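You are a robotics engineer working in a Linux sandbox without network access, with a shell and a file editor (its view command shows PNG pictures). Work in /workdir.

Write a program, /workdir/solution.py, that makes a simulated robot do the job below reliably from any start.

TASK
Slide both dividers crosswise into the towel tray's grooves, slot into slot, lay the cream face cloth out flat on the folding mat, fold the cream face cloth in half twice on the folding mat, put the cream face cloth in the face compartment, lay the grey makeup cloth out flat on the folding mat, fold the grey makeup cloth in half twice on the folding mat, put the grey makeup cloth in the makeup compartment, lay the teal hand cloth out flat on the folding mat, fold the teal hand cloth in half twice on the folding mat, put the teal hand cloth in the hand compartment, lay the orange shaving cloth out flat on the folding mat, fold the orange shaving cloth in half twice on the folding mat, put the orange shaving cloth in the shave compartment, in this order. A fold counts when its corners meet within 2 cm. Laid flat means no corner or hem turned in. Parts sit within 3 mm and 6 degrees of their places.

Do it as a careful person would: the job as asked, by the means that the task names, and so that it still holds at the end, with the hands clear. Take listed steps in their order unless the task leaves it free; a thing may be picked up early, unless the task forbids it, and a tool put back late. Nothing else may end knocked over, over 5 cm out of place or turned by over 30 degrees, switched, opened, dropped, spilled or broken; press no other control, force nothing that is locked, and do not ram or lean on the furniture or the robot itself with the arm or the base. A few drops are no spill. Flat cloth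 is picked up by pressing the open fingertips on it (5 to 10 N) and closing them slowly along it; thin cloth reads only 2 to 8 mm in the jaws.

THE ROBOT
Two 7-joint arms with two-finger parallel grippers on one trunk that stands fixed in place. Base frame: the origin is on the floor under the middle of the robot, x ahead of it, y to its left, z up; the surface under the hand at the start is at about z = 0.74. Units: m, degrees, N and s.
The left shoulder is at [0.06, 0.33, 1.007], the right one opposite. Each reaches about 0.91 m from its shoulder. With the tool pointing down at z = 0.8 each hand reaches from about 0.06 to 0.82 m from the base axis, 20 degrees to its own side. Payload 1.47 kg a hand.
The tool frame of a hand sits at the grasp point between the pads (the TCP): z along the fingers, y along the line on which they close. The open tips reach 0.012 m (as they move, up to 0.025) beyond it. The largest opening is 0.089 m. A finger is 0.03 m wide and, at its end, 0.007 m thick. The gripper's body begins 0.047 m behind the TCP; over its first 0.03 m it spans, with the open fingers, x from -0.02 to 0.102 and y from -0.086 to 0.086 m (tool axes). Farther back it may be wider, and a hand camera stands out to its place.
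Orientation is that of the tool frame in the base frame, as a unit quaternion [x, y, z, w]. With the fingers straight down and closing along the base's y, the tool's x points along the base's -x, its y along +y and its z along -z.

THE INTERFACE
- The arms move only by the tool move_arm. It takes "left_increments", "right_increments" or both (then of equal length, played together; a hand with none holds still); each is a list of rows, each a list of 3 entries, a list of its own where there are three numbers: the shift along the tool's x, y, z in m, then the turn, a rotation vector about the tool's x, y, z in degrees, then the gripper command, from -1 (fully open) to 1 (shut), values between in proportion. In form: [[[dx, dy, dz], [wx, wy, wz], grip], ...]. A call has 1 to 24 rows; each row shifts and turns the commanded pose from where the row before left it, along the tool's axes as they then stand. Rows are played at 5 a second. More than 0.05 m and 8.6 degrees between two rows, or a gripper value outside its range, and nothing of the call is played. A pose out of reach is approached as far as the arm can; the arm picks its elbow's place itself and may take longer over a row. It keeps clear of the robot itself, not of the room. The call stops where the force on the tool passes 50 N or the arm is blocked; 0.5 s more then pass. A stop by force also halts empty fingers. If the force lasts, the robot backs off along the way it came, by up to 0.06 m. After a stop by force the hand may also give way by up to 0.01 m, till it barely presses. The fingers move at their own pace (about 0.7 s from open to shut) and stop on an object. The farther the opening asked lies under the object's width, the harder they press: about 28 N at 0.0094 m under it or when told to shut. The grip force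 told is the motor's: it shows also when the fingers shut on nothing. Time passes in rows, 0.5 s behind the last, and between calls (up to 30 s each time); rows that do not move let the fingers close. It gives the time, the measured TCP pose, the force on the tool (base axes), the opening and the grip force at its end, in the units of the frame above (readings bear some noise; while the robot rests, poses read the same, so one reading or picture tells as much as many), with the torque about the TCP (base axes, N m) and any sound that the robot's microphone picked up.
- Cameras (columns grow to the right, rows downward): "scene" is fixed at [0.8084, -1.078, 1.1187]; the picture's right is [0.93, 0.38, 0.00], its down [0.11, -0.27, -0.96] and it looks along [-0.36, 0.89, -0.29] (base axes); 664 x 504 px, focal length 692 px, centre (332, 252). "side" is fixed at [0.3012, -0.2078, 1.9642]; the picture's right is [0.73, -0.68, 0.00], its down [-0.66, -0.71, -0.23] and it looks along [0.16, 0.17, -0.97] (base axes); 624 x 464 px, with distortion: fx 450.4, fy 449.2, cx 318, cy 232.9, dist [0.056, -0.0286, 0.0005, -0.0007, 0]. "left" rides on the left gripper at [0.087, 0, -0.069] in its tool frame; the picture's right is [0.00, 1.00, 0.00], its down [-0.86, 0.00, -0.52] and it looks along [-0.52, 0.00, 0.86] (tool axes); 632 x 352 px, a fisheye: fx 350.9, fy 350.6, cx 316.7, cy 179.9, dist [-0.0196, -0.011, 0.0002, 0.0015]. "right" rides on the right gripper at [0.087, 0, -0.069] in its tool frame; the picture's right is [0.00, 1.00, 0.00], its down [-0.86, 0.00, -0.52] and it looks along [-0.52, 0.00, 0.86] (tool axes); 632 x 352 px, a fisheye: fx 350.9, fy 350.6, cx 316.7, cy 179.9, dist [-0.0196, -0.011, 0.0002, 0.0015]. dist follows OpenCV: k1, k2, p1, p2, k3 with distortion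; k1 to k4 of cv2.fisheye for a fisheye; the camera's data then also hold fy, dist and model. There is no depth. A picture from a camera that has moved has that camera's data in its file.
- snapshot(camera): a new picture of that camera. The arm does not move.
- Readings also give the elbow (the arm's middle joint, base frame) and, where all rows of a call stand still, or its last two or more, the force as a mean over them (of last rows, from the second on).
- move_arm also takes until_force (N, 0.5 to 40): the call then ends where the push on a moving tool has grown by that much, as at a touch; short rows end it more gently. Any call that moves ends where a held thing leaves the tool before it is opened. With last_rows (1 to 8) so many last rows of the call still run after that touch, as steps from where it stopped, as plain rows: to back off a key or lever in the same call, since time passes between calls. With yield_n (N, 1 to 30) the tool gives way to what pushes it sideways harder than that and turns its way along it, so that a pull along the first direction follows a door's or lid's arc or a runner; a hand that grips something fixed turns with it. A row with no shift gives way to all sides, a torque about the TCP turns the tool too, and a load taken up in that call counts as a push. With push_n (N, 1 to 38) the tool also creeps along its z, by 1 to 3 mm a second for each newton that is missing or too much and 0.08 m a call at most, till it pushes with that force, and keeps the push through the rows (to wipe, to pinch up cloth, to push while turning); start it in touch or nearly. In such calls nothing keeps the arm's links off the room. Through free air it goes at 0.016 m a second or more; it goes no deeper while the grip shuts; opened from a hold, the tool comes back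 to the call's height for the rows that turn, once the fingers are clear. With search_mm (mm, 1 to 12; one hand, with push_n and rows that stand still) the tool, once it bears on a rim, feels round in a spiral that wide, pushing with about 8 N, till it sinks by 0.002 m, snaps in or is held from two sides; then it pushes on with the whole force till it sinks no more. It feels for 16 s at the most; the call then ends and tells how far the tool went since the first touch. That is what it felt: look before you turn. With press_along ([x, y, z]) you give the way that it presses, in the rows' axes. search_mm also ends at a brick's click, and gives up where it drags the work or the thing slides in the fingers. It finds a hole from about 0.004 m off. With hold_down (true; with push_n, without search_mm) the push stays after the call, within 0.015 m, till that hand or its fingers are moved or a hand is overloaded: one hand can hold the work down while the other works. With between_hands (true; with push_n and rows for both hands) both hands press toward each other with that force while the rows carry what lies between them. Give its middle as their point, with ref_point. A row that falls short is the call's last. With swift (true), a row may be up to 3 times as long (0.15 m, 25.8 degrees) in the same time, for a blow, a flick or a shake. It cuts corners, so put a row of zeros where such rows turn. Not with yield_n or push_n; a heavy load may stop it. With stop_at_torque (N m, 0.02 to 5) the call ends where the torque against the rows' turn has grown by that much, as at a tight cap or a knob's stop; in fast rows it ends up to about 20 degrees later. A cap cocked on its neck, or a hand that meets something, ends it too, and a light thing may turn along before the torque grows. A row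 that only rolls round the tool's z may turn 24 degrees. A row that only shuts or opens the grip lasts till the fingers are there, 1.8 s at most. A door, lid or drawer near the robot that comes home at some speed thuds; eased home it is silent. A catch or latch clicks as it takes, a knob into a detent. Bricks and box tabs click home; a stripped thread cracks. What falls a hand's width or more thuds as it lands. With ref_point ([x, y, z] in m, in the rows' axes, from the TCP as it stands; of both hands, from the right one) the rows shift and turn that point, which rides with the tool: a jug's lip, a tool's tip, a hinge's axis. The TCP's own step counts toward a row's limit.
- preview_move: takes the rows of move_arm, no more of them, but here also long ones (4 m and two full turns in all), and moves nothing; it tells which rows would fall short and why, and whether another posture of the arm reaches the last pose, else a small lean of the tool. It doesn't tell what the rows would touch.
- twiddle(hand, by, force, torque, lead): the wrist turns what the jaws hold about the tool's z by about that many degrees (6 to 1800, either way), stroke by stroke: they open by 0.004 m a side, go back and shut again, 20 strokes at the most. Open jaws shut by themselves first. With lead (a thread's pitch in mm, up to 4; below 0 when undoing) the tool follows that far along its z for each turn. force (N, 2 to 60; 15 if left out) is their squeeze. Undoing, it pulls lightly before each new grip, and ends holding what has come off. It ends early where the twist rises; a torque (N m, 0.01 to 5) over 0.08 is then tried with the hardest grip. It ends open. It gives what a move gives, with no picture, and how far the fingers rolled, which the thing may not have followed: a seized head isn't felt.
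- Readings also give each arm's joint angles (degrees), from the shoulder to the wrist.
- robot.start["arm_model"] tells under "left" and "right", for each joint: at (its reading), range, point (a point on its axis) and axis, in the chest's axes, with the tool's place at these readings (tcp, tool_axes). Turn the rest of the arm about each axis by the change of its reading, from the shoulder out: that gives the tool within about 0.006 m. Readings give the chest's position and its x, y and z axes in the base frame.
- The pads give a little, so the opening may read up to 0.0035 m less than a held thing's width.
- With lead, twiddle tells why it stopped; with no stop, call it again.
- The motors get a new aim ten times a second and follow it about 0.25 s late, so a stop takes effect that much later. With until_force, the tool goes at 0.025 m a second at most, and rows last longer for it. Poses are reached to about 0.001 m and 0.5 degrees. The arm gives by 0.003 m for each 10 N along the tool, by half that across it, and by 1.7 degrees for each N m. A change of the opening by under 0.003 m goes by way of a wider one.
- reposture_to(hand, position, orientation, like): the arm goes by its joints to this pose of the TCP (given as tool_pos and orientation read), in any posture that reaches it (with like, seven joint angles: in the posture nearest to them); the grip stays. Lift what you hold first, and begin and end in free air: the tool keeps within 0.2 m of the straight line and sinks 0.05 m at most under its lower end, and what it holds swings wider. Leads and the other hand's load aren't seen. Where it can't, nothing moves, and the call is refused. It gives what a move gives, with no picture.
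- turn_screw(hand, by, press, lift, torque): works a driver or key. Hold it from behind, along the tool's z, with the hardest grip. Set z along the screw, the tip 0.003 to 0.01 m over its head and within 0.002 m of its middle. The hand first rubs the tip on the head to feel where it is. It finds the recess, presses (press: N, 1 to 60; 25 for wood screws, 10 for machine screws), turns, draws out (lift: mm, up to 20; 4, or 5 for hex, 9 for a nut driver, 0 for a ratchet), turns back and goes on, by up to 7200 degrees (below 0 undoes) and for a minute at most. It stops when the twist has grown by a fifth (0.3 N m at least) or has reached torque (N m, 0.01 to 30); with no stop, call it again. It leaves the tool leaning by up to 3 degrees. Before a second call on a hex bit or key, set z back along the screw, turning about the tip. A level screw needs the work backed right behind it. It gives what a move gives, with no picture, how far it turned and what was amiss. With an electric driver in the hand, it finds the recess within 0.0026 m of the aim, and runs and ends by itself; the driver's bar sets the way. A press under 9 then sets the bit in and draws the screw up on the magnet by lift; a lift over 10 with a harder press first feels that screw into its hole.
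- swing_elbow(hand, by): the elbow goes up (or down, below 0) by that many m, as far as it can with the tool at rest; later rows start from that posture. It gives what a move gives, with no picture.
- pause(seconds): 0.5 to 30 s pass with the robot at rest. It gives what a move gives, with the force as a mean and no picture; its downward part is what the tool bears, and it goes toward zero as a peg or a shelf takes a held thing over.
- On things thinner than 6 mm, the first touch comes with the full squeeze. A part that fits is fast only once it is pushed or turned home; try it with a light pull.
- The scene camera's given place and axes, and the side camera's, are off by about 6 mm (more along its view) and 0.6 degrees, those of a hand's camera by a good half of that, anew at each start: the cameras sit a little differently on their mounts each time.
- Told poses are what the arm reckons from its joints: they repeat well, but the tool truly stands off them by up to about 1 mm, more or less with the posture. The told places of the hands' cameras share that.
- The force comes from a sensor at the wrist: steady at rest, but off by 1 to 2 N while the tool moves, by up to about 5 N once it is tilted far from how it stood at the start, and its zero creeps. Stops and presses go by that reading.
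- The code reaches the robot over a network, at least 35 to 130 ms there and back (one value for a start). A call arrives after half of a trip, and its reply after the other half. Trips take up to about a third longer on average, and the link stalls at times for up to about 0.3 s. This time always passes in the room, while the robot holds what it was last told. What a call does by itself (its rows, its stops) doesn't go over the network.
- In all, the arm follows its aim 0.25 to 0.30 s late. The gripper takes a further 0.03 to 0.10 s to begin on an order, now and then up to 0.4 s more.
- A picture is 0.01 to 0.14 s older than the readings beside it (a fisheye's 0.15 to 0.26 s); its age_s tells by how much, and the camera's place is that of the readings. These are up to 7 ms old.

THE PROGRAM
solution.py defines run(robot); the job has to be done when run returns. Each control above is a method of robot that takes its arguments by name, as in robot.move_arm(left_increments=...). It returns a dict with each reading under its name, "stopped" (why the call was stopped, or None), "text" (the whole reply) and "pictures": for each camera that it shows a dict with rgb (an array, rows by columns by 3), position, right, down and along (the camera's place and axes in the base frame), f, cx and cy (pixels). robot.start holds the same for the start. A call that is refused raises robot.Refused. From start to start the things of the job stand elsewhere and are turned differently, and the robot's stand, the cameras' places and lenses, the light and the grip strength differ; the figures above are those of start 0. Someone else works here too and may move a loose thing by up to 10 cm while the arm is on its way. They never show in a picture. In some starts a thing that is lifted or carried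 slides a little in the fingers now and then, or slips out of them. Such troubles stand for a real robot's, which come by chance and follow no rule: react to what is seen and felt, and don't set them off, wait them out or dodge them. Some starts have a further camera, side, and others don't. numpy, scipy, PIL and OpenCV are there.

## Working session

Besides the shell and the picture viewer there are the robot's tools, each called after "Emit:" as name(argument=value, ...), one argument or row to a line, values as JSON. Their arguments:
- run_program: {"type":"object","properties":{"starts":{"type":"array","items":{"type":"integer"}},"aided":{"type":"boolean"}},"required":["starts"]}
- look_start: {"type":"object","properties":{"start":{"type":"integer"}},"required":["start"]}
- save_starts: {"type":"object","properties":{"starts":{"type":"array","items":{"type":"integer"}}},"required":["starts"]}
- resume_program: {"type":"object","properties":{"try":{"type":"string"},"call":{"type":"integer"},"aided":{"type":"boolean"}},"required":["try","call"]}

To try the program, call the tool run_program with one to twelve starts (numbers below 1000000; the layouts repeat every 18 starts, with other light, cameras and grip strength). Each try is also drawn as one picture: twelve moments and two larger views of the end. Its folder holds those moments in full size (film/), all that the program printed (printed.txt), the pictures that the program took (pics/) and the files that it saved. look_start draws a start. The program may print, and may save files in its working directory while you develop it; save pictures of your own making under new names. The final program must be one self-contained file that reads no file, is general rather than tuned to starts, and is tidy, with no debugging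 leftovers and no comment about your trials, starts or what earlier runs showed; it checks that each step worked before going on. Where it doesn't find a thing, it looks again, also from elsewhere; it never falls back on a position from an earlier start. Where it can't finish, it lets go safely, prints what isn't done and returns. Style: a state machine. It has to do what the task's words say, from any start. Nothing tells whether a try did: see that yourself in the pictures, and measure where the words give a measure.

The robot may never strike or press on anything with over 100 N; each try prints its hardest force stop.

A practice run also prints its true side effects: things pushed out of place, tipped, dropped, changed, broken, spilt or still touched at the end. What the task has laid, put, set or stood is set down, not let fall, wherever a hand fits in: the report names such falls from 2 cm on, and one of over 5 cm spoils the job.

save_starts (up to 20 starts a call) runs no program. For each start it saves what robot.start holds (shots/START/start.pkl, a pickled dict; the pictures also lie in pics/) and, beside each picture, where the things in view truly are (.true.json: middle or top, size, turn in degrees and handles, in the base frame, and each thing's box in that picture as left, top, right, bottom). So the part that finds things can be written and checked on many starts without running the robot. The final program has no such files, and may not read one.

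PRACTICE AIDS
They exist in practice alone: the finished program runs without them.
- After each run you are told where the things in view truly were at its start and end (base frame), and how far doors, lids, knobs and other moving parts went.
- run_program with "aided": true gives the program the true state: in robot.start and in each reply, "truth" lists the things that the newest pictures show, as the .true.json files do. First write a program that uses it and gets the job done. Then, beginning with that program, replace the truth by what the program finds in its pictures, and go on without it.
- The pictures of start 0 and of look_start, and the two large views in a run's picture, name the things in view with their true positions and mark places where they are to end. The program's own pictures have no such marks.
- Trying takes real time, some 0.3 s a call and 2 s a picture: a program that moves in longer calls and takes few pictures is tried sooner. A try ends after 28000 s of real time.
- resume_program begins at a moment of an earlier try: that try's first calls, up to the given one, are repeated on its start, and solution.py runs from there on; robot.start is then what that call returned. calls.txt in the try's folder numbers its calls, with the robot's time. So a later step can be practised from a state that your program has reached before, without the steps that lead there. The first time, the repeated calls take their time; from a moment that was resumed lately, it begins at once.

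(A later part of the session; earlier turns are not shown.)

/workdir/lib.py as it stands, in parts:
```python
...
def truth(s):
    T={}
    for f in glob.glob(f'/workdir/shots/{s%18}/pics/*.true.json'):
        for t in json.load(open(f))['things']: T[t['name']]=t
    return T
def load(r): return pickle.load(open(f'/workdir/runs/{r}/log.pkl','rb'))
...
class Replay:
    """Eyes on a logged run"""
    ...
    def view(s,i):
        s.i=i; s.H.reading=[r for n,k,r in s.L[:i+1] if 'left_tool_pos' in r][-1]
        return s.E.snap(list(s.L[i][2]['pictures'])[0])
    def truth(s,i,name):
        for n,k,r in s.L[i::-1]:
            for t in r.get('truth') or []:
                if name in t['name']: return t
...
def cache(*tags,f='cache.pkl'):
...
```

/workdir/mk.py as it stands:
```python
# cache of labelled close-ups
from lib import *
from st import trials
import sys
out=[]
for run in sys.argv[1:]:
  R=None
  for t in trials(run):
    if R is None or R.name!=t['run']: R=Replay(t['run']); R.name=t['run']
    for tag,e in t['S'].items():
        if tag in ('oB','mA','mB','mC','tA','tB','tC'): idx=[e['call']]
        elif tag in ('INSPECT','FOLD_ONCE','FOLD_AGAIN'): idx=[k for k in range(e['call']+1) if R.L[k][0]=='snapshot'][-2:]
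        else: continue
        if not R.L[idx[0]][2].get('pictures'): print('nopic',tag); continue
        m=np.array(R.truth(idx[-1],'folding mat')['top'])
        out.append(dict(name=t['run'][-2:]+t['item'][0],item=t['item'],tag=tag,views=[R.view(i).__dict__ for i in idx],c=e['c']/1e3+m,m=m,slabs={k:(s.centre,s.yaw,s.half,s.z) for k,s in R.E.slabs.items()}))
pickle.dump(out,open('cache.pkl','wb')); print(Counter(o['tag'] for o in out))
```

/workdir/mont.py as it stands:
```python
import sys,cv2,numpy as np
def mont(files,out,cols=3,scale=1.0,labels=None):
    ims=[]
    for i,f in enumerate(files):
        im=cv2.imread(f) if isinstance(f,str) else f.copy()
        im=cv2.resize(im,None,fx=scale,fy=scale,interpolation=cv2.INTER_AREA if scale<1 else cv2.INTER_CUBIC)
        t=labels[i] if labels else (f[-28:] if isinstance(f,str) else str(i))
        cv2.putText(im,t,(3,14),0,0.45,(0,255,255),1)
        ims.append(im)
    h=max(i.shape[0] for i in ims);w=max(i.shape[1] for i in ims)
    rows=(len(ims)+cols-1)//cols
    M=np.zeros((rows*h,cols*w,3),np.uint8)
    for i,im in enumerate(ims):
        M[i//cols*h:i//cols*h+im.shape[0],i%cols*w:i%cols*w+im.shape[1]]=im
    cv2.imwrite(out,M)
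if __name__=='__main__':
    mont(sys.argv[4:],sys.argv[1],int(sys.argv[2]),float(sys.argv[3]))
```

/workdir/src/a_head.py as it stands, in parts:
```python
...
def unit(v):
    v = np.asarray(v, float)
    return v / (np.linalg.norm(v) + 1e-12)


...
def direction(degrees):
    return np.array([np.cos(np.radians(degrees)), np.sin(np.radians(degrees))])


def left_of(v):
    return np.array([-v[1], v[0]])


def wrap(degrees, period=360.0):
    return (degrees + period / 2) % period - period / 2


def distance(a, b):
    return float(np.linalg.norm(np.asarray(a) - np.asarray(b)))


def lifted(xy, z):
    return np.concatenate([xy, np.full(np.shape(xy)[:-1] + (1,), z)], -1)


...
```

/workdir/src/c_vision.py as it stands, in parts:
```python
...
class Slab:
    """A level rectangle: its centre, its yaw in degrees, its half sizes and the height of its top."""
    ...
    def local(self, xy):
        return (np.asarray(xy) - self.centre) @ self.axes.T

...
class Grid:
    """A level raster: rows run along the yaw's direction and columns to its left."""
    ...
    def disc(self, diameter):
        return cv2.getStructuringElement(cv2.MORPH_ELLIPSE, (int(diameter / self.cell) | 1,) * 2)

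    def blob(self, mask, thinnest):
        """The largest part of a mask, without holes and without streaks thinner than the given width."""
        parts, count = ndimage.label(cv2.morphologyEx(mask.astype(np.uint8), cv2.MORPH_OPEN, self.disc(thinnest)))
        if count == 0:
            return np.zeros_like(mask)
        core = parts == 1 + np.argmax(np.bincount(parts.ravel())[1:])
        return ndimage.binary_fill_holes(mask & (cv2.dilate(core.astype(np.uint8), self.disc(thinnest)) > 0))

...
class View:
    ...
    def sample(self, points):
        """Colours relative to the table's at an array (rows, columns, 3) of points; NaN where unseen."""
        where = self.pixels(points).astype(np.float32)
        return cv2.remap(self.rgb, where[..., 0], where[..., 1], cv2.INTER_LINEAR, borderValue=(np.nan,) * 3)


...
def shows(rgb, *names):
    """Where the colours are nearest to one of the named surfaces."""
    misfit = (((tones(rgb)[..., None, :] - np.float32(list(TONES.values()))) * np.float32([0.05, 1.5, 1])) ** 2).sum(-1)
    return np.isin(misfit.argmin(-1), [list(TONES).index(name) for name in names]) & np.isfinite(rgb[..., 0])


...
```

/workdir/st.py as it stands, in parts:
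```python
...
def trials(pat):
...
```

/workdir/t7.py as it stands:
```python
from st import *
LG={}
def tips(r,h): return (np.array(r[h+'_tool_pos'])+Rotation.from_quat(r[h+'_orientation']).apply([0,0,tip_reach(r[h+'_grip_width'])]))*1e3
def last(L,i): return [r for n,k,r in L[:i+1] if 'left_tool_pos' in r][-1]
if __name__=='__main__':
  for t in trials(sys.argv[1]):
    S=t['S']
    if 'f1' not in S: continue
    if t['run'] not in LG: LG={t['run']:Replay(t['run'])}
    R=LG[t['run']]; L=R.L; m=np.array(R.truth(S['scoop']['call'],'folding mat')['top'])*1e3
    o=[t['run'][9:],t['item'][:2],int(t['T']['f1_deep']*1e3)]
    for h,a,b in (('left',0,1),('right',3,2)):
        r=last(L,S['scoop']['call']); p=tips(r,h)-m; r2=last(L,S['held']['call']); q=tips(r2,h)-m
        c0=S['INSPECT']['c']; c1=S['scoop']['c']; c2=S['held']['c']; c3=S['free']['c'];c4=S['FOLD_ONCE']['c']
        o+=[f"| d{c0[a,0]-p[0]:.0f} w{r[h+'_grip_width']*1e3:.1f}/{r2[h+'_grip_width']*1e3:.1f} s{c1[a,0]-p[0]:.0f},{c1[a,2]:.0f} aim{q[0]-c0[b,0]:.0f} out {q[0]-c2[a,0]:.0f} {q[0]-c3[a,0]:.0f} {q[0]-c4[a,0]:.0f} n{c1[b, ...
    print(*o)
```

View /workdir/v/a.png

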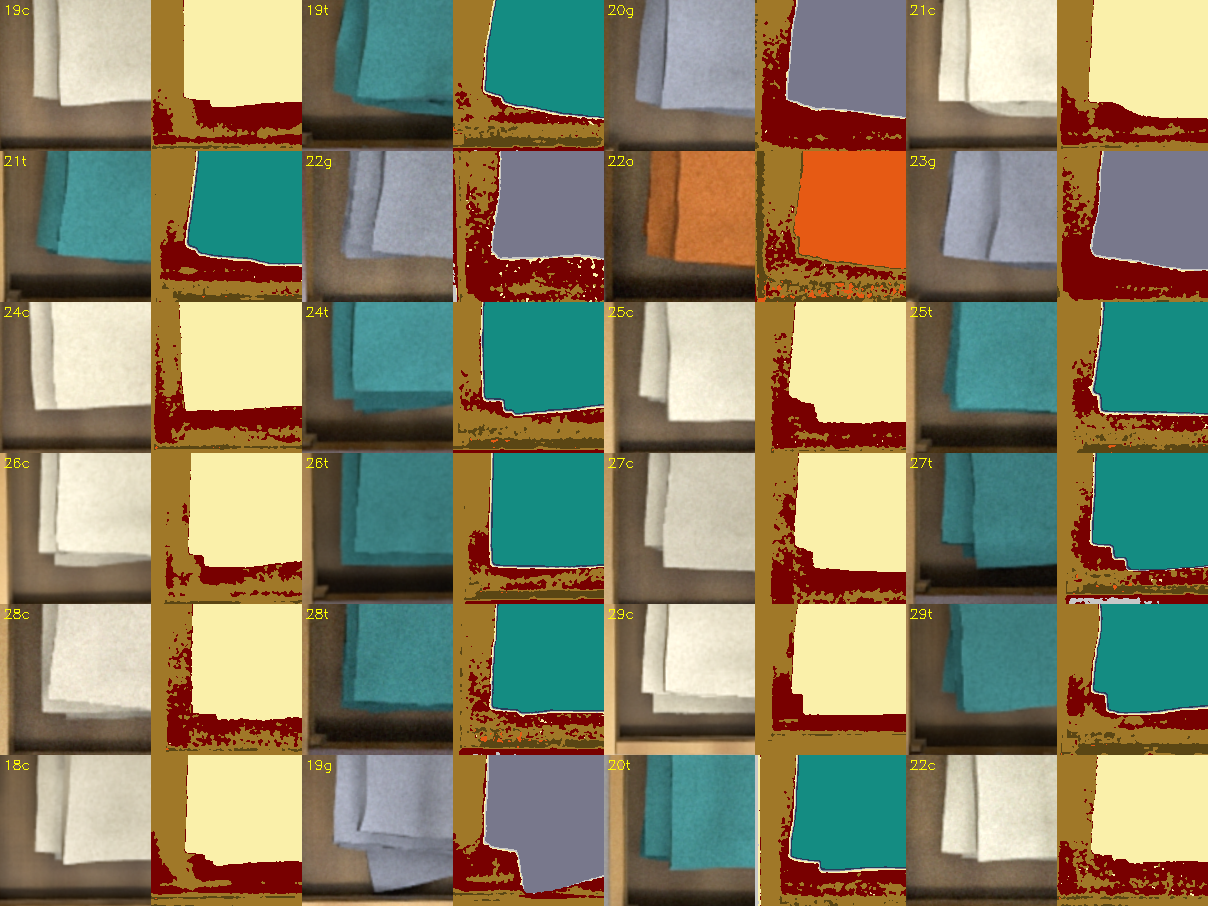

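```bash
cd /workdir; cat > t11.py <<'E'
from lib import *
import sys
def snug(rgb, mask, grid):
    seen = np.isfinite(rgb[..., 0]); rgb = np.nan_to_num(rgb)
    sides = [cv2.erode((m & seen).astype(np.float32), grid.disc(0.009))[..., None] for m in (mask, ~mask)]
    def blur(a): return cv2.GaussianBlur(a, (0, 0), 0.004 / grid.cell).reshape(a.shape)
    inner, outer = (blur(rgb * side) / (blur(side) + 1e-9) for side in sides)
    border = (sides[0] + sides[1] == 0) & (np.minimum(*map(blur, sides)) > 1e-3)
    return np.where(border[..., 0] & seen, ((rgb - (LV*inner + (1-LV)*outer)) * (inner - outer)).sum(-1) > 0, mask)
LV=.45
def outline(view,colour,centre,half,z,cell):
    grid=Grid(centre,half,z,cell); rgb=cv2.GaussianBlur(view.sample(grid.points),(3,3),0)
    mask=grid.blob(shows(rgb,colour),0.013); mask=grid.blob(snug(rgb,mask,grid),0.013)
    return grid.outline(mask)
def top_hem(view, corner, along, outward, z, first, TH=.012):
    way, across = np.arange(first, first + 0.036, 0.001), np.arange(-0.036, 0.014, 0.0005)
    slopes = np.linspace(-0.3, 0.3, 25)
    points = corner + way[:, None, None] * along + (across + slopes[:, None, None] * (way - way.mean())[:, None])[..., None] * outward
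    rgb = view.sample(lifted(points.reshape(-1, len(across), 2), z)).reshape(*points.shape[:-1], 3)
    light = np.log(rgb @ np.nanmedian(rgb[:, :, 0], (0, 1)) ** 3).mean(1)
    fine, coarse = (ndimage.gaussian_filter1d(light, s, order=1) for s in (1.5, 6))
    steps = np.nan_to_num(np.minimum(coarse - fine, -fine))*2
    best = steps.max(0)
    k = np.argmax((best > TH) & (best == ndimage.maximum_filter1d(best, 9)))
    slope = slopes[steps[:, k].argmax()]
    return corner + way.mean() * along + across[k] * outward, unit(along + slope * outward), best[k], best[:max(k-10,1)].max()
def meet(a,u,b,v): return a+u*((b-a)@left_of(v))/(u@left_of(v))
def top_corner(view,corner,u,v,z,TH):
    for first in (0.02,0.005):
        A=top_hem(view,corner,u,-v,z,first,TH); B=top_hem(view,corner,v,-u,z,first,TH); corner=meet(*A[:2],*B[:2])
    return corner,A[2:],B[2:]
def f(v): return '('+','.join(f'{x*1e3:.0f}' for x in v)+')'
if __name__=='__main__':
  for tag in sys.argv[1].split(','):
    E=[];rows=[]
    for o in cache(tag):
        v=o['views'][0]; c=o['c']; g=c[:,:2].mean(0); z=.743+(.002 if tag[0]=='t' else 0)
        P=outline(v,o['item'],g+(.02,-.02),.06,z+.012,.0006); P=P[np.linalg.norm(P-g,axis=1)<.05]
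        ext=[P[(P@direction(a)).argmax()] for a in (112,135,158)]
        top,A,B=top_corner(v,ext[1],direction(0),direction(-90),z+.021,float(sys.argv[2]))
        pts=np.array(ext+[top]); est=np.linalg.norm(pts-pts[:,None],axis=-1).max(); true=np.linalg.norm(c[:,:2]-c[:,None,:2],axis=-1).max()
        E.append(np.r_[top-c[2,:2],est,true]); rows.append(f"{o['name']}{f(top-c[2,:2])}{f(A)}{f(B)} {est*1e3:.0f}/{true*1e3:.0f}")
    E=np.array(E)*1e3; print(tag,np.median(E[:,:2],0),np.median(abs(E[:,:2]-np.median(E[:,:2],0)),0)*1.5,(abs(E[:,:2]).max(1)>4).sum(),len(E))
    if len(sys.argv)>3: print(' | '.join(rows))
E
python t11.py tA,tB,mA,mB,FOLD_AGAIN .012;python t11.py tA,tB .012 v
```

```text
tA [-1.161  0.396] [1.255 1.413] 7 43
tB [ 0.564 -0.604] [2.729 2.347] 12 43
mA [-0.8    0.068] [1.781 1.222] 1 19
mB [ 1.81 -1.96] [1.872 2.573] 6 19
FOLD_AGAIN [-2.518 -0.57 ] [1.801 1.791] 13 43
tA [-1.161  0.396] [1.255 1.413] 7 43
18c(0,0)(160,10)(224,18) 20/18 | 18g(-1,-10)(24,6)(57,31) 63/62 | 18t(0,1)(204,21)(118,8) 20/19 | 19c(0,0)(172,10)(229,22) 17/16 | 19g(-5,-75)(0,0)(61,10) 89/38 | 19t(-0,1)(157,17)(89,10) 14/17 | 20c(-2,-1)(196,20)(63,6) 17/23 | 20g(-3,-0)(213,29)(116,8) 16/21 | 20t(-4,0)(140,9)(109,10) 20/20 | 21c(-0,-1)(151,12)(80,3) 17/18 | 21g(1,-1)(280,20)(49,10) 11/12 | 21t(-0,-0)(114,15)(144,10) 15/11 | 22c(-1,-0)(209,4)(195,5) 22/21 | 22g(22,-3)(167,24)(12,9) 31/18 | 22t(43,-18)(15,11)(12,9) 57/21 | 22o(-0,-2)(156,11)(146,8) 17/23 | 23c(-1,-9)(23,2)(136,6) 23/18 | 23g(-2,-1)(108,9)(133,7) 27/27 | 23t(13,1)(172,10)(17,11) 17/13 | 24c(-2,1)(99,5)(241,20) 12/16 | 24g(-2,0)(266,15)(80,8) 17/19 | 24t(-2,1)(205,14)(124,7) 15/21 | 24o(-2,1)(157,6)(142,16) 13/21 | 25c(-2,1)(179,19)(213,9) 24/22 | 25g(-2,1)(94,5)(114,8) 2/44 | 25t(-2,2)(107,9)(106,7) 13/20 | 25o(-2,1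)(120,16)(83,6) 6/19 | 26c(-2,2)(127,4)(73,12) 15/13 | 26g(-1,2)(193,28)(121,5) 20/24 | 26t(-1,1)(103,9)(71,7) 10/14 | 26o(-1,2)(142,17)(46,6) 12/13 | 27c(-0,1)(120,9)(245,23) 18/16 | 27g(-1,1)(166,8)(125,8) 28/25 | 27t(-1,2)(123,11)(546,16) 28/26 | 27o(-3,1)(128,7)(123,5) 15/19 | 28c(-1,0)(103,10)(54,6) 8/18 | 28g(-1,0)(155,20)(148,8) 2/23 | 28t(-1,0)(96,11)(128,18) 7/17 | 28o(-3,1)(123,22)(169,8) 20/18 | 29c(0,-2)(223,18)(50,4) 16/21 | 29g(-0,-1)(113,10)(166,16) 16/21 | 29t(-1,-0)(142,8)(133,7) 19/18 | 29o(0,-0)(177,23)(70,5) 10/12
tB [ 0.564 -0.604] [2.729 2.347] 12 43
18c(3,-0)(118,7)(142,6) 19/18 | 18g(3,-14)(23,8)(78,6) 58/62 | 18t(1,-1)(172,9)(204,10) 21/19 | 19c(5,-3)(169,6)(148,8) 18/16 | 19g(4,-78)(1,1)(49,8) 85/38 | 19t(4,-2)(206,11)(143,14) 20/17 | 20c(3,-5)(185,17)(160,11) 22/23 | 20g(-1,-1)(369,34)(144,8) 16/21 | 20t(-2,-1)(328,14)(109,11) 25/20 | 21c(3,-6)(131,9)(142,7) 24/18 | 21g(3,-4)(358,28)(97,8) 14/12 | 21t(2,-3)(248,17)(228,7) 14/11 | 22c(1,-2)(237,3)(112,9) 22/21 | 22g(2,-1)(365,28)(136,10) 16/18 | 22t(29,-10)(24,11)(12,11) 42/21 | 22o(2,-5)(145,12)(157,11) 18/23 | 23c(-0,1)(303,42)(132,6) 14/18 | 23g(0,-18)(16,4)(147,6) 41/27 | 23t(1,3)(249,20)(158,11) 12/13 | 24c(-2,1)(270,14)(257,22) 13/16 | 24g(0,-1)(306,13)(196,9) 20/19 | 24t(79,-6)(192,10)(1,1) 96/21 | 24o(-1,0)(296,6)(198,11) 12/21 | 25c(-2,0)(210,18)(389,26) 25/22 | 25g(-3,1)(317,25)(190,10) 6/44 | 25t(-1,1)(246,14)(128,10) 12/20 | 25o(0,1)(297,30)(175,11) 8/19 | 26c(-0,1)(324,21)(162,6) 11/13 | 26g(-1,2)(431,45)(231,6) 21/24 | 26t(-1,0)(389,37)(205,14) 10/14 | 26o(0,2)(306,28)(125,12) 10/13 | 27c(1,1)(277,21)(334,24) 18/16 | 27g(-2,1)(394,10)(196,16) 28/25 | 27t(-1,1)(361,8)(259,11) 27/26 | 27o(-2,2)(288,25)(208,16) 14/19 | 28c(1,-0)(291,25)(146,12) 18/18 | 28g(82,-4)(464,26)(1,1) 81/23 |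 28t(56,-4)(328,27)(4,4) 63/17 | 28o(-3,1)(291,18)(176,11) 20/18 | 29c(2,-2)(303,31)(173,5) 16/21 | 29g(0,-1)(508,22)(228,13) 16/21 | 29t(-1,-0)(350,8)(254,38) 20/18 | 29o(2,-1)(370,33)(190,7) 12/12
```

```bash
cd /workdir; cat > t12.py <<'E'
from t11 import *
for tag in sys.argv[1].split(','):
    rows=[];X=[]
    for o in cache(tag):
        v=o['views'][0]; c=o['c']; g=c[:,:2].mean(0); z=.743+(.002 if tag[0]=='t' else 0)
        if np.linalg.norm(c[:,:2]-c[:,None,:2],axis=-1).max()>.03: continue
        P=outline(o['views'][-1],o['item'],g+(.06,-.06),.11,z+.012,.0007)
        ce,size,yaw=cv2.minAreaRect(P.astype(np.float32)); F=Slab(c[2,:2],wrap(yaw,90),(0,0),0); Q=F.local(P)*1e3; C=F.local(c[:,:2])*1e3
        nr=Q[(Q@(-1,-1)).argmax()]; fl=Q[(Q@(1,1)).argmax()]
        sp=[-Q[(abs(Q[:,0]-nr[0]-a)<4)&(Q[:,1]<-60),1].mean() for a in (8,25,50)]
        cr=[Q[(abs(fl[1]-Q[:,1]-a)<4)&(Q[:,0]>60),0].mean() for a in (10,40)]
        X.append(np.r_[C[1],C[0],C[3],sp,cr,int(o['name'][:2])>23])
    X=np.array(X)
    for grp in (0,1):
        Y=X[X[:,-1]==grp]
        if not len(Y): continue
        print(tag,grp,len(Y),'sd',Y[:,:6].std(0).round(1))
        for t,fs in ((1,[6]),(1,[7]),(1,[8]),(4,[9]),(4,[10])):
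            A=np.c_[Y[:,fs]-Y[:,fs].mean(0),np.ones(len(Y))]; w=np.linalg.lstsq(A,Y[:,t])[0]; print('  ',t,fs,Y[:,fs].mean(0).round(1),w.round(2),(A@w-Y[:,t]).std().round(1),end=';')
        print()
E
python t12.py tA,tB,mA,FOLD_AGAIN
```

```text
tA 0 17 sd [5.  8.3 5.7 7.3 4.2 4.1]
   1 [6] [122.4] [-1.3   6.48] 5.4;   1 [7] [120.7] [-1.72  6.48] 3.6;   1 [8] [119.2] [-1.71  6.48] 4.8;   4 [9] [130.8] [0.28 1.92] 3.6;   4 [10] [132.4] [0.91 1.92] 2.3;
tA 1 23 sd [ 8.   6.  10.9  5.6  7.9  4.7]
   1 [6] [128.3] [-0.54 -1.85] 4.8;   1 [7] [128.6] [-0.68 -1.85] 4.7;   1 [8] [127.8] [-1.03 -1.85] 4.2;   4 [9] [134.1] [1.69 2.34] 2.2;   4 [10] [131.4] [1.44 2.34] 2.7;
tB 0 17 sd [5.1 8.2 5.7 7.3 4.1 4.1]
   1 [6] [128.2] [-0.92  6.48] 6.4;   1 [7] [125.7] [-1.14  6.48] 5.5;   1 [8] [103.6] [-0.41  6.48] 7.0;   4 [9] [149.6] [0.28 1.89] 3.7;   4 [10] [140.8] [0.62 1.89] 2.6;
tB 1 23 sd [ 8.   6.1 10.8  5.7  7.7  4.8]
   1 [6] [133.6] [-0.94 -1.77] 3.4;   1 [7] [131.2] [-1.03 -1.77] 3.2;   1 [8] [109.8] [-0.3  -1.77] 5.4;   4 [9] [148.5] [1.26 2.19] 4.2;   4 [10] [142.5] [0.95 2.19] 4.1;
mA 0 19 sd [3.8 6.1 5.  6.6 5.2 4. ]
   1 [6] [129.] [-1.43 -1.21] 2.6;   1 [7] [127.6] [-1.39 -1.21] 3.0;   1 [8] [126.7] [-1.3  -1.21] 3.3;   4 [9] [132.3] [ 1.5  -1.12] 2.3;   4 [10] [130.1] [ 1.29 -1.12] 2.0;
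FOLD_AGAIN 0 19 sd [3.8 6.  5.  6.6 5.4 4. ]
   1 [6] [122.] [-0.25 -1.24] 5.7;   1 [7] [123.9] [-1.48 -1.24] 4.8;   1 [8] [123.7] [-1.57 -1.24] 4.9;   4 [9] [97.4] [ 0.12 -0.83] 5.1;   4 [10] [126.7] [ 0.83 -0.83] 4.4;
FOLD_AGAIN 1 23 sd [4.9 4.8 9.  4.8 7.  4.3]
   1 [6] [124.2] [ 0.11 -0.94] 4.6;   1 [7] [126.9] [-0.73 -0.94] 4.4;   1 [8] [126.7] [-0.68 -0.94] 4.5;   4 [9] [94.4] [ 0.02 -1.53] 7.0;   4 [10] [125.9] [ 1.   -1.53] 4.0;
```

```bash
cd /workdir
grep -h "would meet" runs/02[5-9]*/trace.txt runs/03*/trace.txt | cut -c1-330 | sed 's/F\[[^]]*\]//g; s/out of reach, approached as far as the arm can//' | head -20; python - <<'E'
from lib import *
for s in range(18): print(s,truth(s)['folding mat']['top'][:2] if 'folding mat' in truth(s) else [t['top'][:2] for n,t in truth(s).items() if 'folding mat' in n],end='; ')
E
```

```text
#176 move t=359.6 w=5 l=6 r=6 L[0.2494,0.2508,0.7762]  w0.0304 g0.0 R[0.2452,0.063,0.776]  w0.0304 g0.3  {'left hand ': "row 2 (row 2: the arm would meet the robot's body; short by 0.004 m and 0.0 degrees)"}
0 [0.415, 0.05]; 1 [0.365, 0.1]; 2 [0.415, 0.05]; 3 [0.365, 0.0]; 4 [0.365, 0.0]; 5 [0.415, 0.05]; 6 [0.415, 0.05]; 7 [0.415, 0.05]; 8 [0.465, 0.05]; 9 [0.415, 0.15]; 10 [0.415, -0.05]; 11 [0.365, 0.15]; 12 [0.415, 0.05]; 13 [0.415, 0.05]; 14 [0.415, 0.05]; 15 [0.465, 0.1]; 16 [0.415, 0.1]; 17 [0.365, 0.15]; 
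```

```bash
cd /workdir; python - <<'E'
from lib import *
n=0
for d in sorted(glob.glob('runs/0[123]*')):
    if 'out of reach' not in open(d+'/trace.txt').read(): continue
    for nm,k,r in load(d[5:]):
        ks=[x for x in r if 'out of reach' in x]
        if ks and n<40:
            n+=1
            if n%3==0 or '034' in d: print(d[5:],[(a[0],len(b)) for a,b in k.items() if 'incr' in a],r['stopped'],[(x[:5],r[x][:110]) for x in ks],[ (x,r[x]) for x in r if 'row' in x and x not in ks])
L=load('034_start3125'); print(L[176][2]['text'][-700:])
E
```

```text
Traceback (most recent call last):
  File "<stdin>", line 4, in <module>
FileNotFoundError: [Errno 2] No such file or directory: 'runs/011_start11/trace.txt'
```

```bash
cd /workdir; python - <<'E'
from lib import *
n=0
for d in sorted(glob.glob('runs/0[0123]*/trace.txt')):
    if 'out of reach' not in open(d).read(): continue
    d=d.split('/')[1]; t=0
    try: L=load(d)
    except Exception: continue
    for nm,k,r in L:
        ks=[x for x in r if 'out of reach' in x]
        if ks and n<60:
            n+=1
            if n%4==0 or '034' in d: print(d,[(a[0],len(b)) for a,b in k.items() if 'incr' in a],round(r['time']-t,1),r['stopped'],[(x[:5],r[x][:130]) for x in ks],[ (x,r[x]) for x in r if 'row' in x and x not in ks])
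        t=r.get('time',t)
L=load('034_start3125'); print(L[176][2]['text'][:400])
E
```

```text
005_start0 [('l', 13), ('r', 13)] 3.5 None [('left ', 'row 11 (row 11: joint 3, 7 at its end (1 is at the shoulder); short by 0.01 m and 1.0 degrees)')] []
020_start3102 [('l', 5), ('r', 5)] 1.5 None [('left ', 'row 4 (row 4: joint 1 at its end (1 is at the shoulder); short by 0.016 m and 0.0 degrees)')] []
020_start3102 [('r', 2)] 1.3 None [('right', 'row 1 (row 1: the arm is stretched; short by 0.065 m and 0.0 degrees)')] []
020_start3102 [('r', 2)] 1.1 None [('right', 'row 1 (row 1: the arm is stretched; short by 0.063 m and 0.0 degrees)')] []
020_start3102 [('r', 2)] 0.9 None [('right', 'row 1 (row 1: the arm is stretched; short by 0.061 m and 0.0 degrees)')] []
020_start3103 [('r', 3)] 0.8 None [('right', 'row 1 (row 1: joint 1 at its end (1 is at the shoulder); short by 0.069 m and 0.0 degrees)')] []
020_start3103 [('r', 3)] 0.8 None [('right', 'row 1 (row 1: joint 1 at its end (1 is at the shoulder); short by 0.069 m and 0.0 degrees)')] []
020_start3103 [('r', 3)] 0.8 None [('right', 'row 1 (row 1: joint 1 at its end (1 is at the shoulder); short by 0.069 m and 0.0 degrees)')] []
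020_start3104 [('l', 2)] 0.8 None [('left ', 'row 1 (row 1: joint 1 at its end (1 is at the shoulder); short by 0.052 m and 0.0 degrees)')] []
020_start3104 [('l', 2)] 0.8 None [('left ', 'row 1 (row 1: joint 1 at its end (1 is at the shoulder); short by 0.049 m and 1.0 degrees)')] []
020_start3104 [('l', 2)] 0.8 None [('left ', 'row 1 (row 1: joint 1 at its end (1 is at the shoulder); short by 0.047 m and 1.0 degrees)')] []
020_start3105 [('r', 4)] 1.0 None [('right', 'row 1 (row 1: the arm is stretched; short by 0.056 m and 0.0 degrees)')] []
020_start3105 [('r', 4)] 0.9 None [('right', 'row 1 (row 1: the arm is stretched; short by 0.055 m and 0.0 degrees)')] []
020_start3105 [('r', 4)] 1.1 None [('right', 'row 1 (row 1: the arm is stretched; short by 0.054 m and 0.0 degrees)')] []
024_start3107 [('l', 9), ('r', 9)] 1.4 None [('right', 'row 1 (row 1: the arm is stretched; short by 0.01 m and 0.0 degrees)')] []
time: 359.6
left_tool_pos: [0.2494, 0.2508, 0.7762]
left_orientation: [0.706, 0.708, -0.001, 0.002]
left_force: [-1.4, -1.6, 1.9]
left_ft_torque: [-0.01, -0.11, -0.02]
left_grip_width: 0.0304
left_finger_force: 0.0
left_joint angles: [8.7, -31.7, 24.0, 181.1, 25.2, 30.6, 97.6]
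left_elbow: [-0.055, 0.3262, 1.2809]
left hand out of reach, approached as far as the arm can: row 2 (row 2: the arm would
```

```bash
cd /workdir; for d in runs/02[04568]_* runs/030* runs/034*; do echo -n "${d#runs/}: "; grep -h "RECOVER " $d/trace.txt | grep -- "-> RECOVER" | awk '{printf "%s:%s ", $3,$4}'; echo; done | grep -v ': $'; cat runs/034_start3124/printed.txt | head; ls runs/034_start3124; python - <<'E'
from lib import *
R=Replay('034_start3124'); print(R.truth(len(R.L)-1,'orange'))
E
```

```text
020_start3100: cream:OPEN_UP 
020_start3102: cream:DRAW_OUT grey:DRAW_OUT grey:DRAW_OUT grey:RECOVER grey:RECOVER grey:RECOVER grey:RECOVER grey:RECOVER grey:RECOVER grey:RECOVER grey:RECOVER grey:RECOVER grey:RECOVER grey:RECOVER 
020_start3103: grey:OPEN_UP grey:DRAW_OUT grey:RECOVER grey:RECOVER grey:RECOVER grey:RECOVER grey:RECOVER grey:RECOVER grey:RECOVER grey:RECOVER grey:RECOVER grey:RECOVER grey:RECOVER 
020_start3104: grey:DRAW_OUT grey:RECOVER grey:RECOVER grey:RECOVER grey:RECOVER grey:RECOVER grey:RECOVER grey:RECOVER grey:RECOVER grey:RECOVER grey:RECOVER grey:RECOVER grey:RECOVER 
020_start3105: cream:DRAW_OUT cream:DRAW_OUT cream:RECOVER cream:RECOVER cream:RECOVER cream:RECOVER cream:RECOVER cream:RECOVER cream:RECOVER cream:RECOVER cream:RECOVER cream:RECOVER cream:RECOVER 
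024_start3107: short:INSERT_DIVIDER long:INSERT_DIVIDER 
024_start3108: long:INSERT_DIVIDER 
024_start3109: short:REGRIP_DIVIDER short:REGRIP_DIVIDER 
024_start3110: grey:DRAW_OUT grey:DRAW_OUT grey:DRAW_OUT grey:DRAW_OUT grey:DRAW_OUT grey:DRAW_OUT grey:DRAW_OUT grey:DRAW_OUT grey:DRAW_OUT grey:DRAW_OUT grey:DRAW_OUT grey:DRAW_OUT 
025_start3116: orange:DRAW_OUT 
028_start3118: cream:FOLD_ONCE cream:FOLD_ONCE orange:FOLD_ONCE orange:FOLD_ONCE orange:DRAW_OUT orange:FOLD_ONCE 
028_start3119: orange:FOLD_ONCE orange:FOLD_ONCE orange:FOLD_ONCE orange:FOLD_ONCE 
028_start3120: long:INSERT_DIVIDER cream:FOLD_ONCE cream:FOLD_ONCE cream:FOLD_ONCE orange:FOLD_ONCE 
028_start3121: grey:SPREAD orange:FOLD_ONCE orange:FOLD_ONCE orange:FOLD_ONCE orange:FOLD_ONCE 
028_start3122: teal:DRAW_OUT teal:DRAW_OUT orange:FOLD_ONCE orange:FOLD_ONCE 
028_start3123: cream:FOLD_ONCE orange:FOLD_ONCE orange:FOLD_ONCE orange:FOLD_ONCE 
034_start3125: teal:SPREAD 
034_start3126: teal:FOLD_ONCE 
034_start3128: orange:DRAW_OUT 
034_start3129: teal:FOLD_ONCE 
wall 1958 began 22:04:38
calls.txt
data.pkl
eyes.pkl
film
film.png
log.pkl
pics
printed.txt
solution.py
trace.txt
{'name': 'orange shaving cloth', 'centre': [0.572, -0.536, 0.757], 'corners': [[0.643, -0.591, 0.759], [0.636, -0.471, 0.767], [0.51, -0.469, 0.759], [0.518, -0.607, 0.766]], 'top_z': 0.774, 'own_corners': [[0.51, -0.469, 0.759], [0.504, -0.478, 0.752], [0.507, -0.49, 0.748], [0.511, -0.482, 0.765]], 'lies_open': 0.28}
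```

```bash
cd /workdir; python t11.py tA,tB,mA,mB,FOLD_AGAIN .036; cat > t13.py <<'E'
from t11 import *
for TH in (.02,.03,.036):
  for tag,sets in (('FOLD_ONCE',((0,0,1,.010),(1,3,-1,.010))),('FOLD_AGAIN',((0,2,1,.021),))):
    E=[];bad=[]
    for o in cache(tag):
      c=o['c']
      if distance(c[0,:2],c[1,:2])>.03: continue
      for k,i,s,z in sets:
        v=o['views'][k]; top,A,B=top_corner(v,c[i,:2]+(-.006,.006*s),direction(0),direction(-90*s),.743+z,TH)
        E.append(np.r_[top-c[i,:2],A,B])
        if abs(E[-1][:2]).max()>.005: bad.append(o['name']+f(E[-1]))
    E=np.array(E)*1e3; print(TH,tag,len(E),np.median(E,0),np.percentile(E[:,[2,4]],5,axis=0),len(bad),*bad[:8])
E
python t13.py
```

```text
tA [-1.161  0.509] [1.253 1.256] 1 43
tB [ 0.564 -0.534] [2.434 2.024] 8 43
mA [-0.8    0.218] [1.781 1.34 ] 0 19
mB [ 1.105 -0.74 ] [2.029 1.83 ] 1 19
FOLD_AGAIN [-2.455 -0.136] [2.112 1.295] 13 43
0.02 FOLD_ONCE 86 [ -1.843  -0.391  78.99    7.349 111.859   8.733] [31.192 25.275] 11 18t(-8,1,106,3,352,11) 19c(-5,3,295,8,153,5) 20g(-6,-1,81,4,142,8) 20t(-6,0,60,9,53,7) 23c(-5,1,283,18,168,8) 24c(-6,1,288,22,22,4) 25t(-9,-18,56,6,43,6) 26c(-9,-0,289,13,198,14)
0.02 FOLD_AGAIN 43 [ -2.5    -0.402 114.325  11.697 130.952   6.52 ] [67.252 25.786] 9 20c(-19,-0,94,13,235,17) 24t(-7,-15,22,3,48,7) 24o(-10,2,109,13,112,10) 25o(-6,-1,81,3,112,5) 26t(-3,-12,26,6,24,8) 28c(-10,-2,67,5,138,19) 28t(-9,-1,138,5,51,9) 29c(-8,-3,99,7,136,25)
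0.03 FOLD_ONCE 86 [ -2.067  -0.312 101.257   8.099 114.383   8.933] [35.774 43.358] 20 18t(-8,1,106,3,352,11) 19c(-5,3,295,8,153,5) 20g(-6,-1,81,4,142,8) 20t(-6,0,60,9,53,7) 21g(-7,-2,184,7,131,26) 22o(-11,2,134,21,104,17) 23c(-5,1,283,18,168,8) 24t(9,-3,48,7,77,6)
0.03 FOLD_AGAIN 43 [ -2.5    -0.05  114.325  12.965 130.952   8.085] [76.793 53.863] 10 20c(-19,-0,94,13,235,17) 24g(-13,0,128,17,129,22) 24o(-10,2,109,13,112,10) 25o(-6,-1,81,3,112,5) 26t(-11,-0,113,17,89,23) 26o(-12,1,129,8,128,25) 28c(-10,-2,67,5,138,19) 28t(-9,-1,138,5,51,9)
0.036 FOLD_ONCE 86 [ -1.843  -0.447 112.209   8.562 111.859   9.481] [43.233 44.942] 22 18t(-8,1,106,3,352,11) 19c(-5,3,295,8,153,5) 20g(-6,-1,81,4,142,8) 20t(-6,0,60,9,53,7) 21g(-7,-2,184,7,131,26) 22o(-11,2,134,21,104,17) 23c(-5,1,283,18,168,8) 24t(9,-3,48,7,77,6)
0.036 FOLD_AGAIN 43 [ -2.576  -0.05  113.885  12.965 130.952   8.89 ] [76.793 76.502] 11 19g(-7,2,103,13,91,36) 20c(-19,-0,94,13,235,17) 24g(-13,0,128,17,129,22) 24o(-10,2,109,13,112,10) 25o(-6,-1,81,3,112,5) 26t(-11,-0,113,17,89,23) 26o(-12,1,129,8,128,25) 28c(-10,-2,67,5,138,19)
```

```bash
cd /workdir; cp -r src src_034; cat ed.py; python - <<'E'
from t7 import *
A=[]
for t in trials('034'):
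    S=t['S']
    if 'STOW' not in S: continue
    if t['run'] not in LG: LG={t['run']:Replay(t['run'])}
    R=LG[t['run']]; L=R.L; m=np.array(R.truth(S['scoop']['call'],'folding mat')['top'])*1e3; comp=np.array(S['STOW']['comp'])*1e3-m
    p=tips(last(L,S['scoop++']['call']),'right')-m; q=tips(last(L,S['held++']['call']),'right')-m
    c0=S['FOLD_AGAIN']['c']; c1=S['STOW']['c']; tr=R.truth(S['STOW']['call'],t['item']); box=np.array(tr['corners'])*1e3-m-comp
    A.append(np.r_[(p-c0[1])[:2]-[t['T']['st_deep']*1e3,-t['T']['st_off']*1e3],(q-c1[1]-p+c0[1])[:2],(c1[1]-comp)[:2],box.min(0)[:2],box.max(0)[:2],last(L,S['scoop++']['call'])['right_grip_width']*1e3,last(L,S['held++']['call'])['right_grip_width']*1e3, S['INSPECT']['c'][:,0]])
A=np.array(A); print(A.mean(0).round(1)); print(A.std(0).round(1)); print(A.min(0).round(1)); print(A.max(0).round(1)); print(R.truth(len(L)-1,'shave comp'))
E
```

```text
def sub(f,a,b):
    p='/workdir/src/'+f; s=open(p).read()
    assert s.count(a)==1,(s.count(a),a[:60]); open(p,'w').write(s.replace(a,b))
def between(f,a,z,b):
    p='/workdir/src/'+f; s=open(p).read()
    assert s.count(a)==1,(s.count(a),a[:60]); i=s.index(a); j=s.index(z,i+1) if z else len(s); open(p,'w').write(s[:i]+b+s[j:])
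[ -18.1    9.8    5.     2.3  -61.    52.6  -64.3  -68.9   68.1   64.7   14.4   13.   130.  -125.6 -129.   127.2]
[2.8 4.2 7.5 4.5 6.5 4.9 4.5 2.8 4.6 3.6 1.4 1.4 3.  3.1 6.2 5.4]
[ -24.6    2.1  -11.6   -5.   -73.    42.   -72.   -75.    60.    57.    11.6   10.4  124.  -134.  -143.   113. ]
[ -12.4   18.7   17.3   11.5  -49.    60.   -55.   -65.    78.    71.    16.4   15.5  138.  -119.  -120.   134. ]
{'name': 'shave compartment', 'top': [0.623, -0.384, 0.745], 'size': [0.164, 0.174], 'yaw': -90.0}
```

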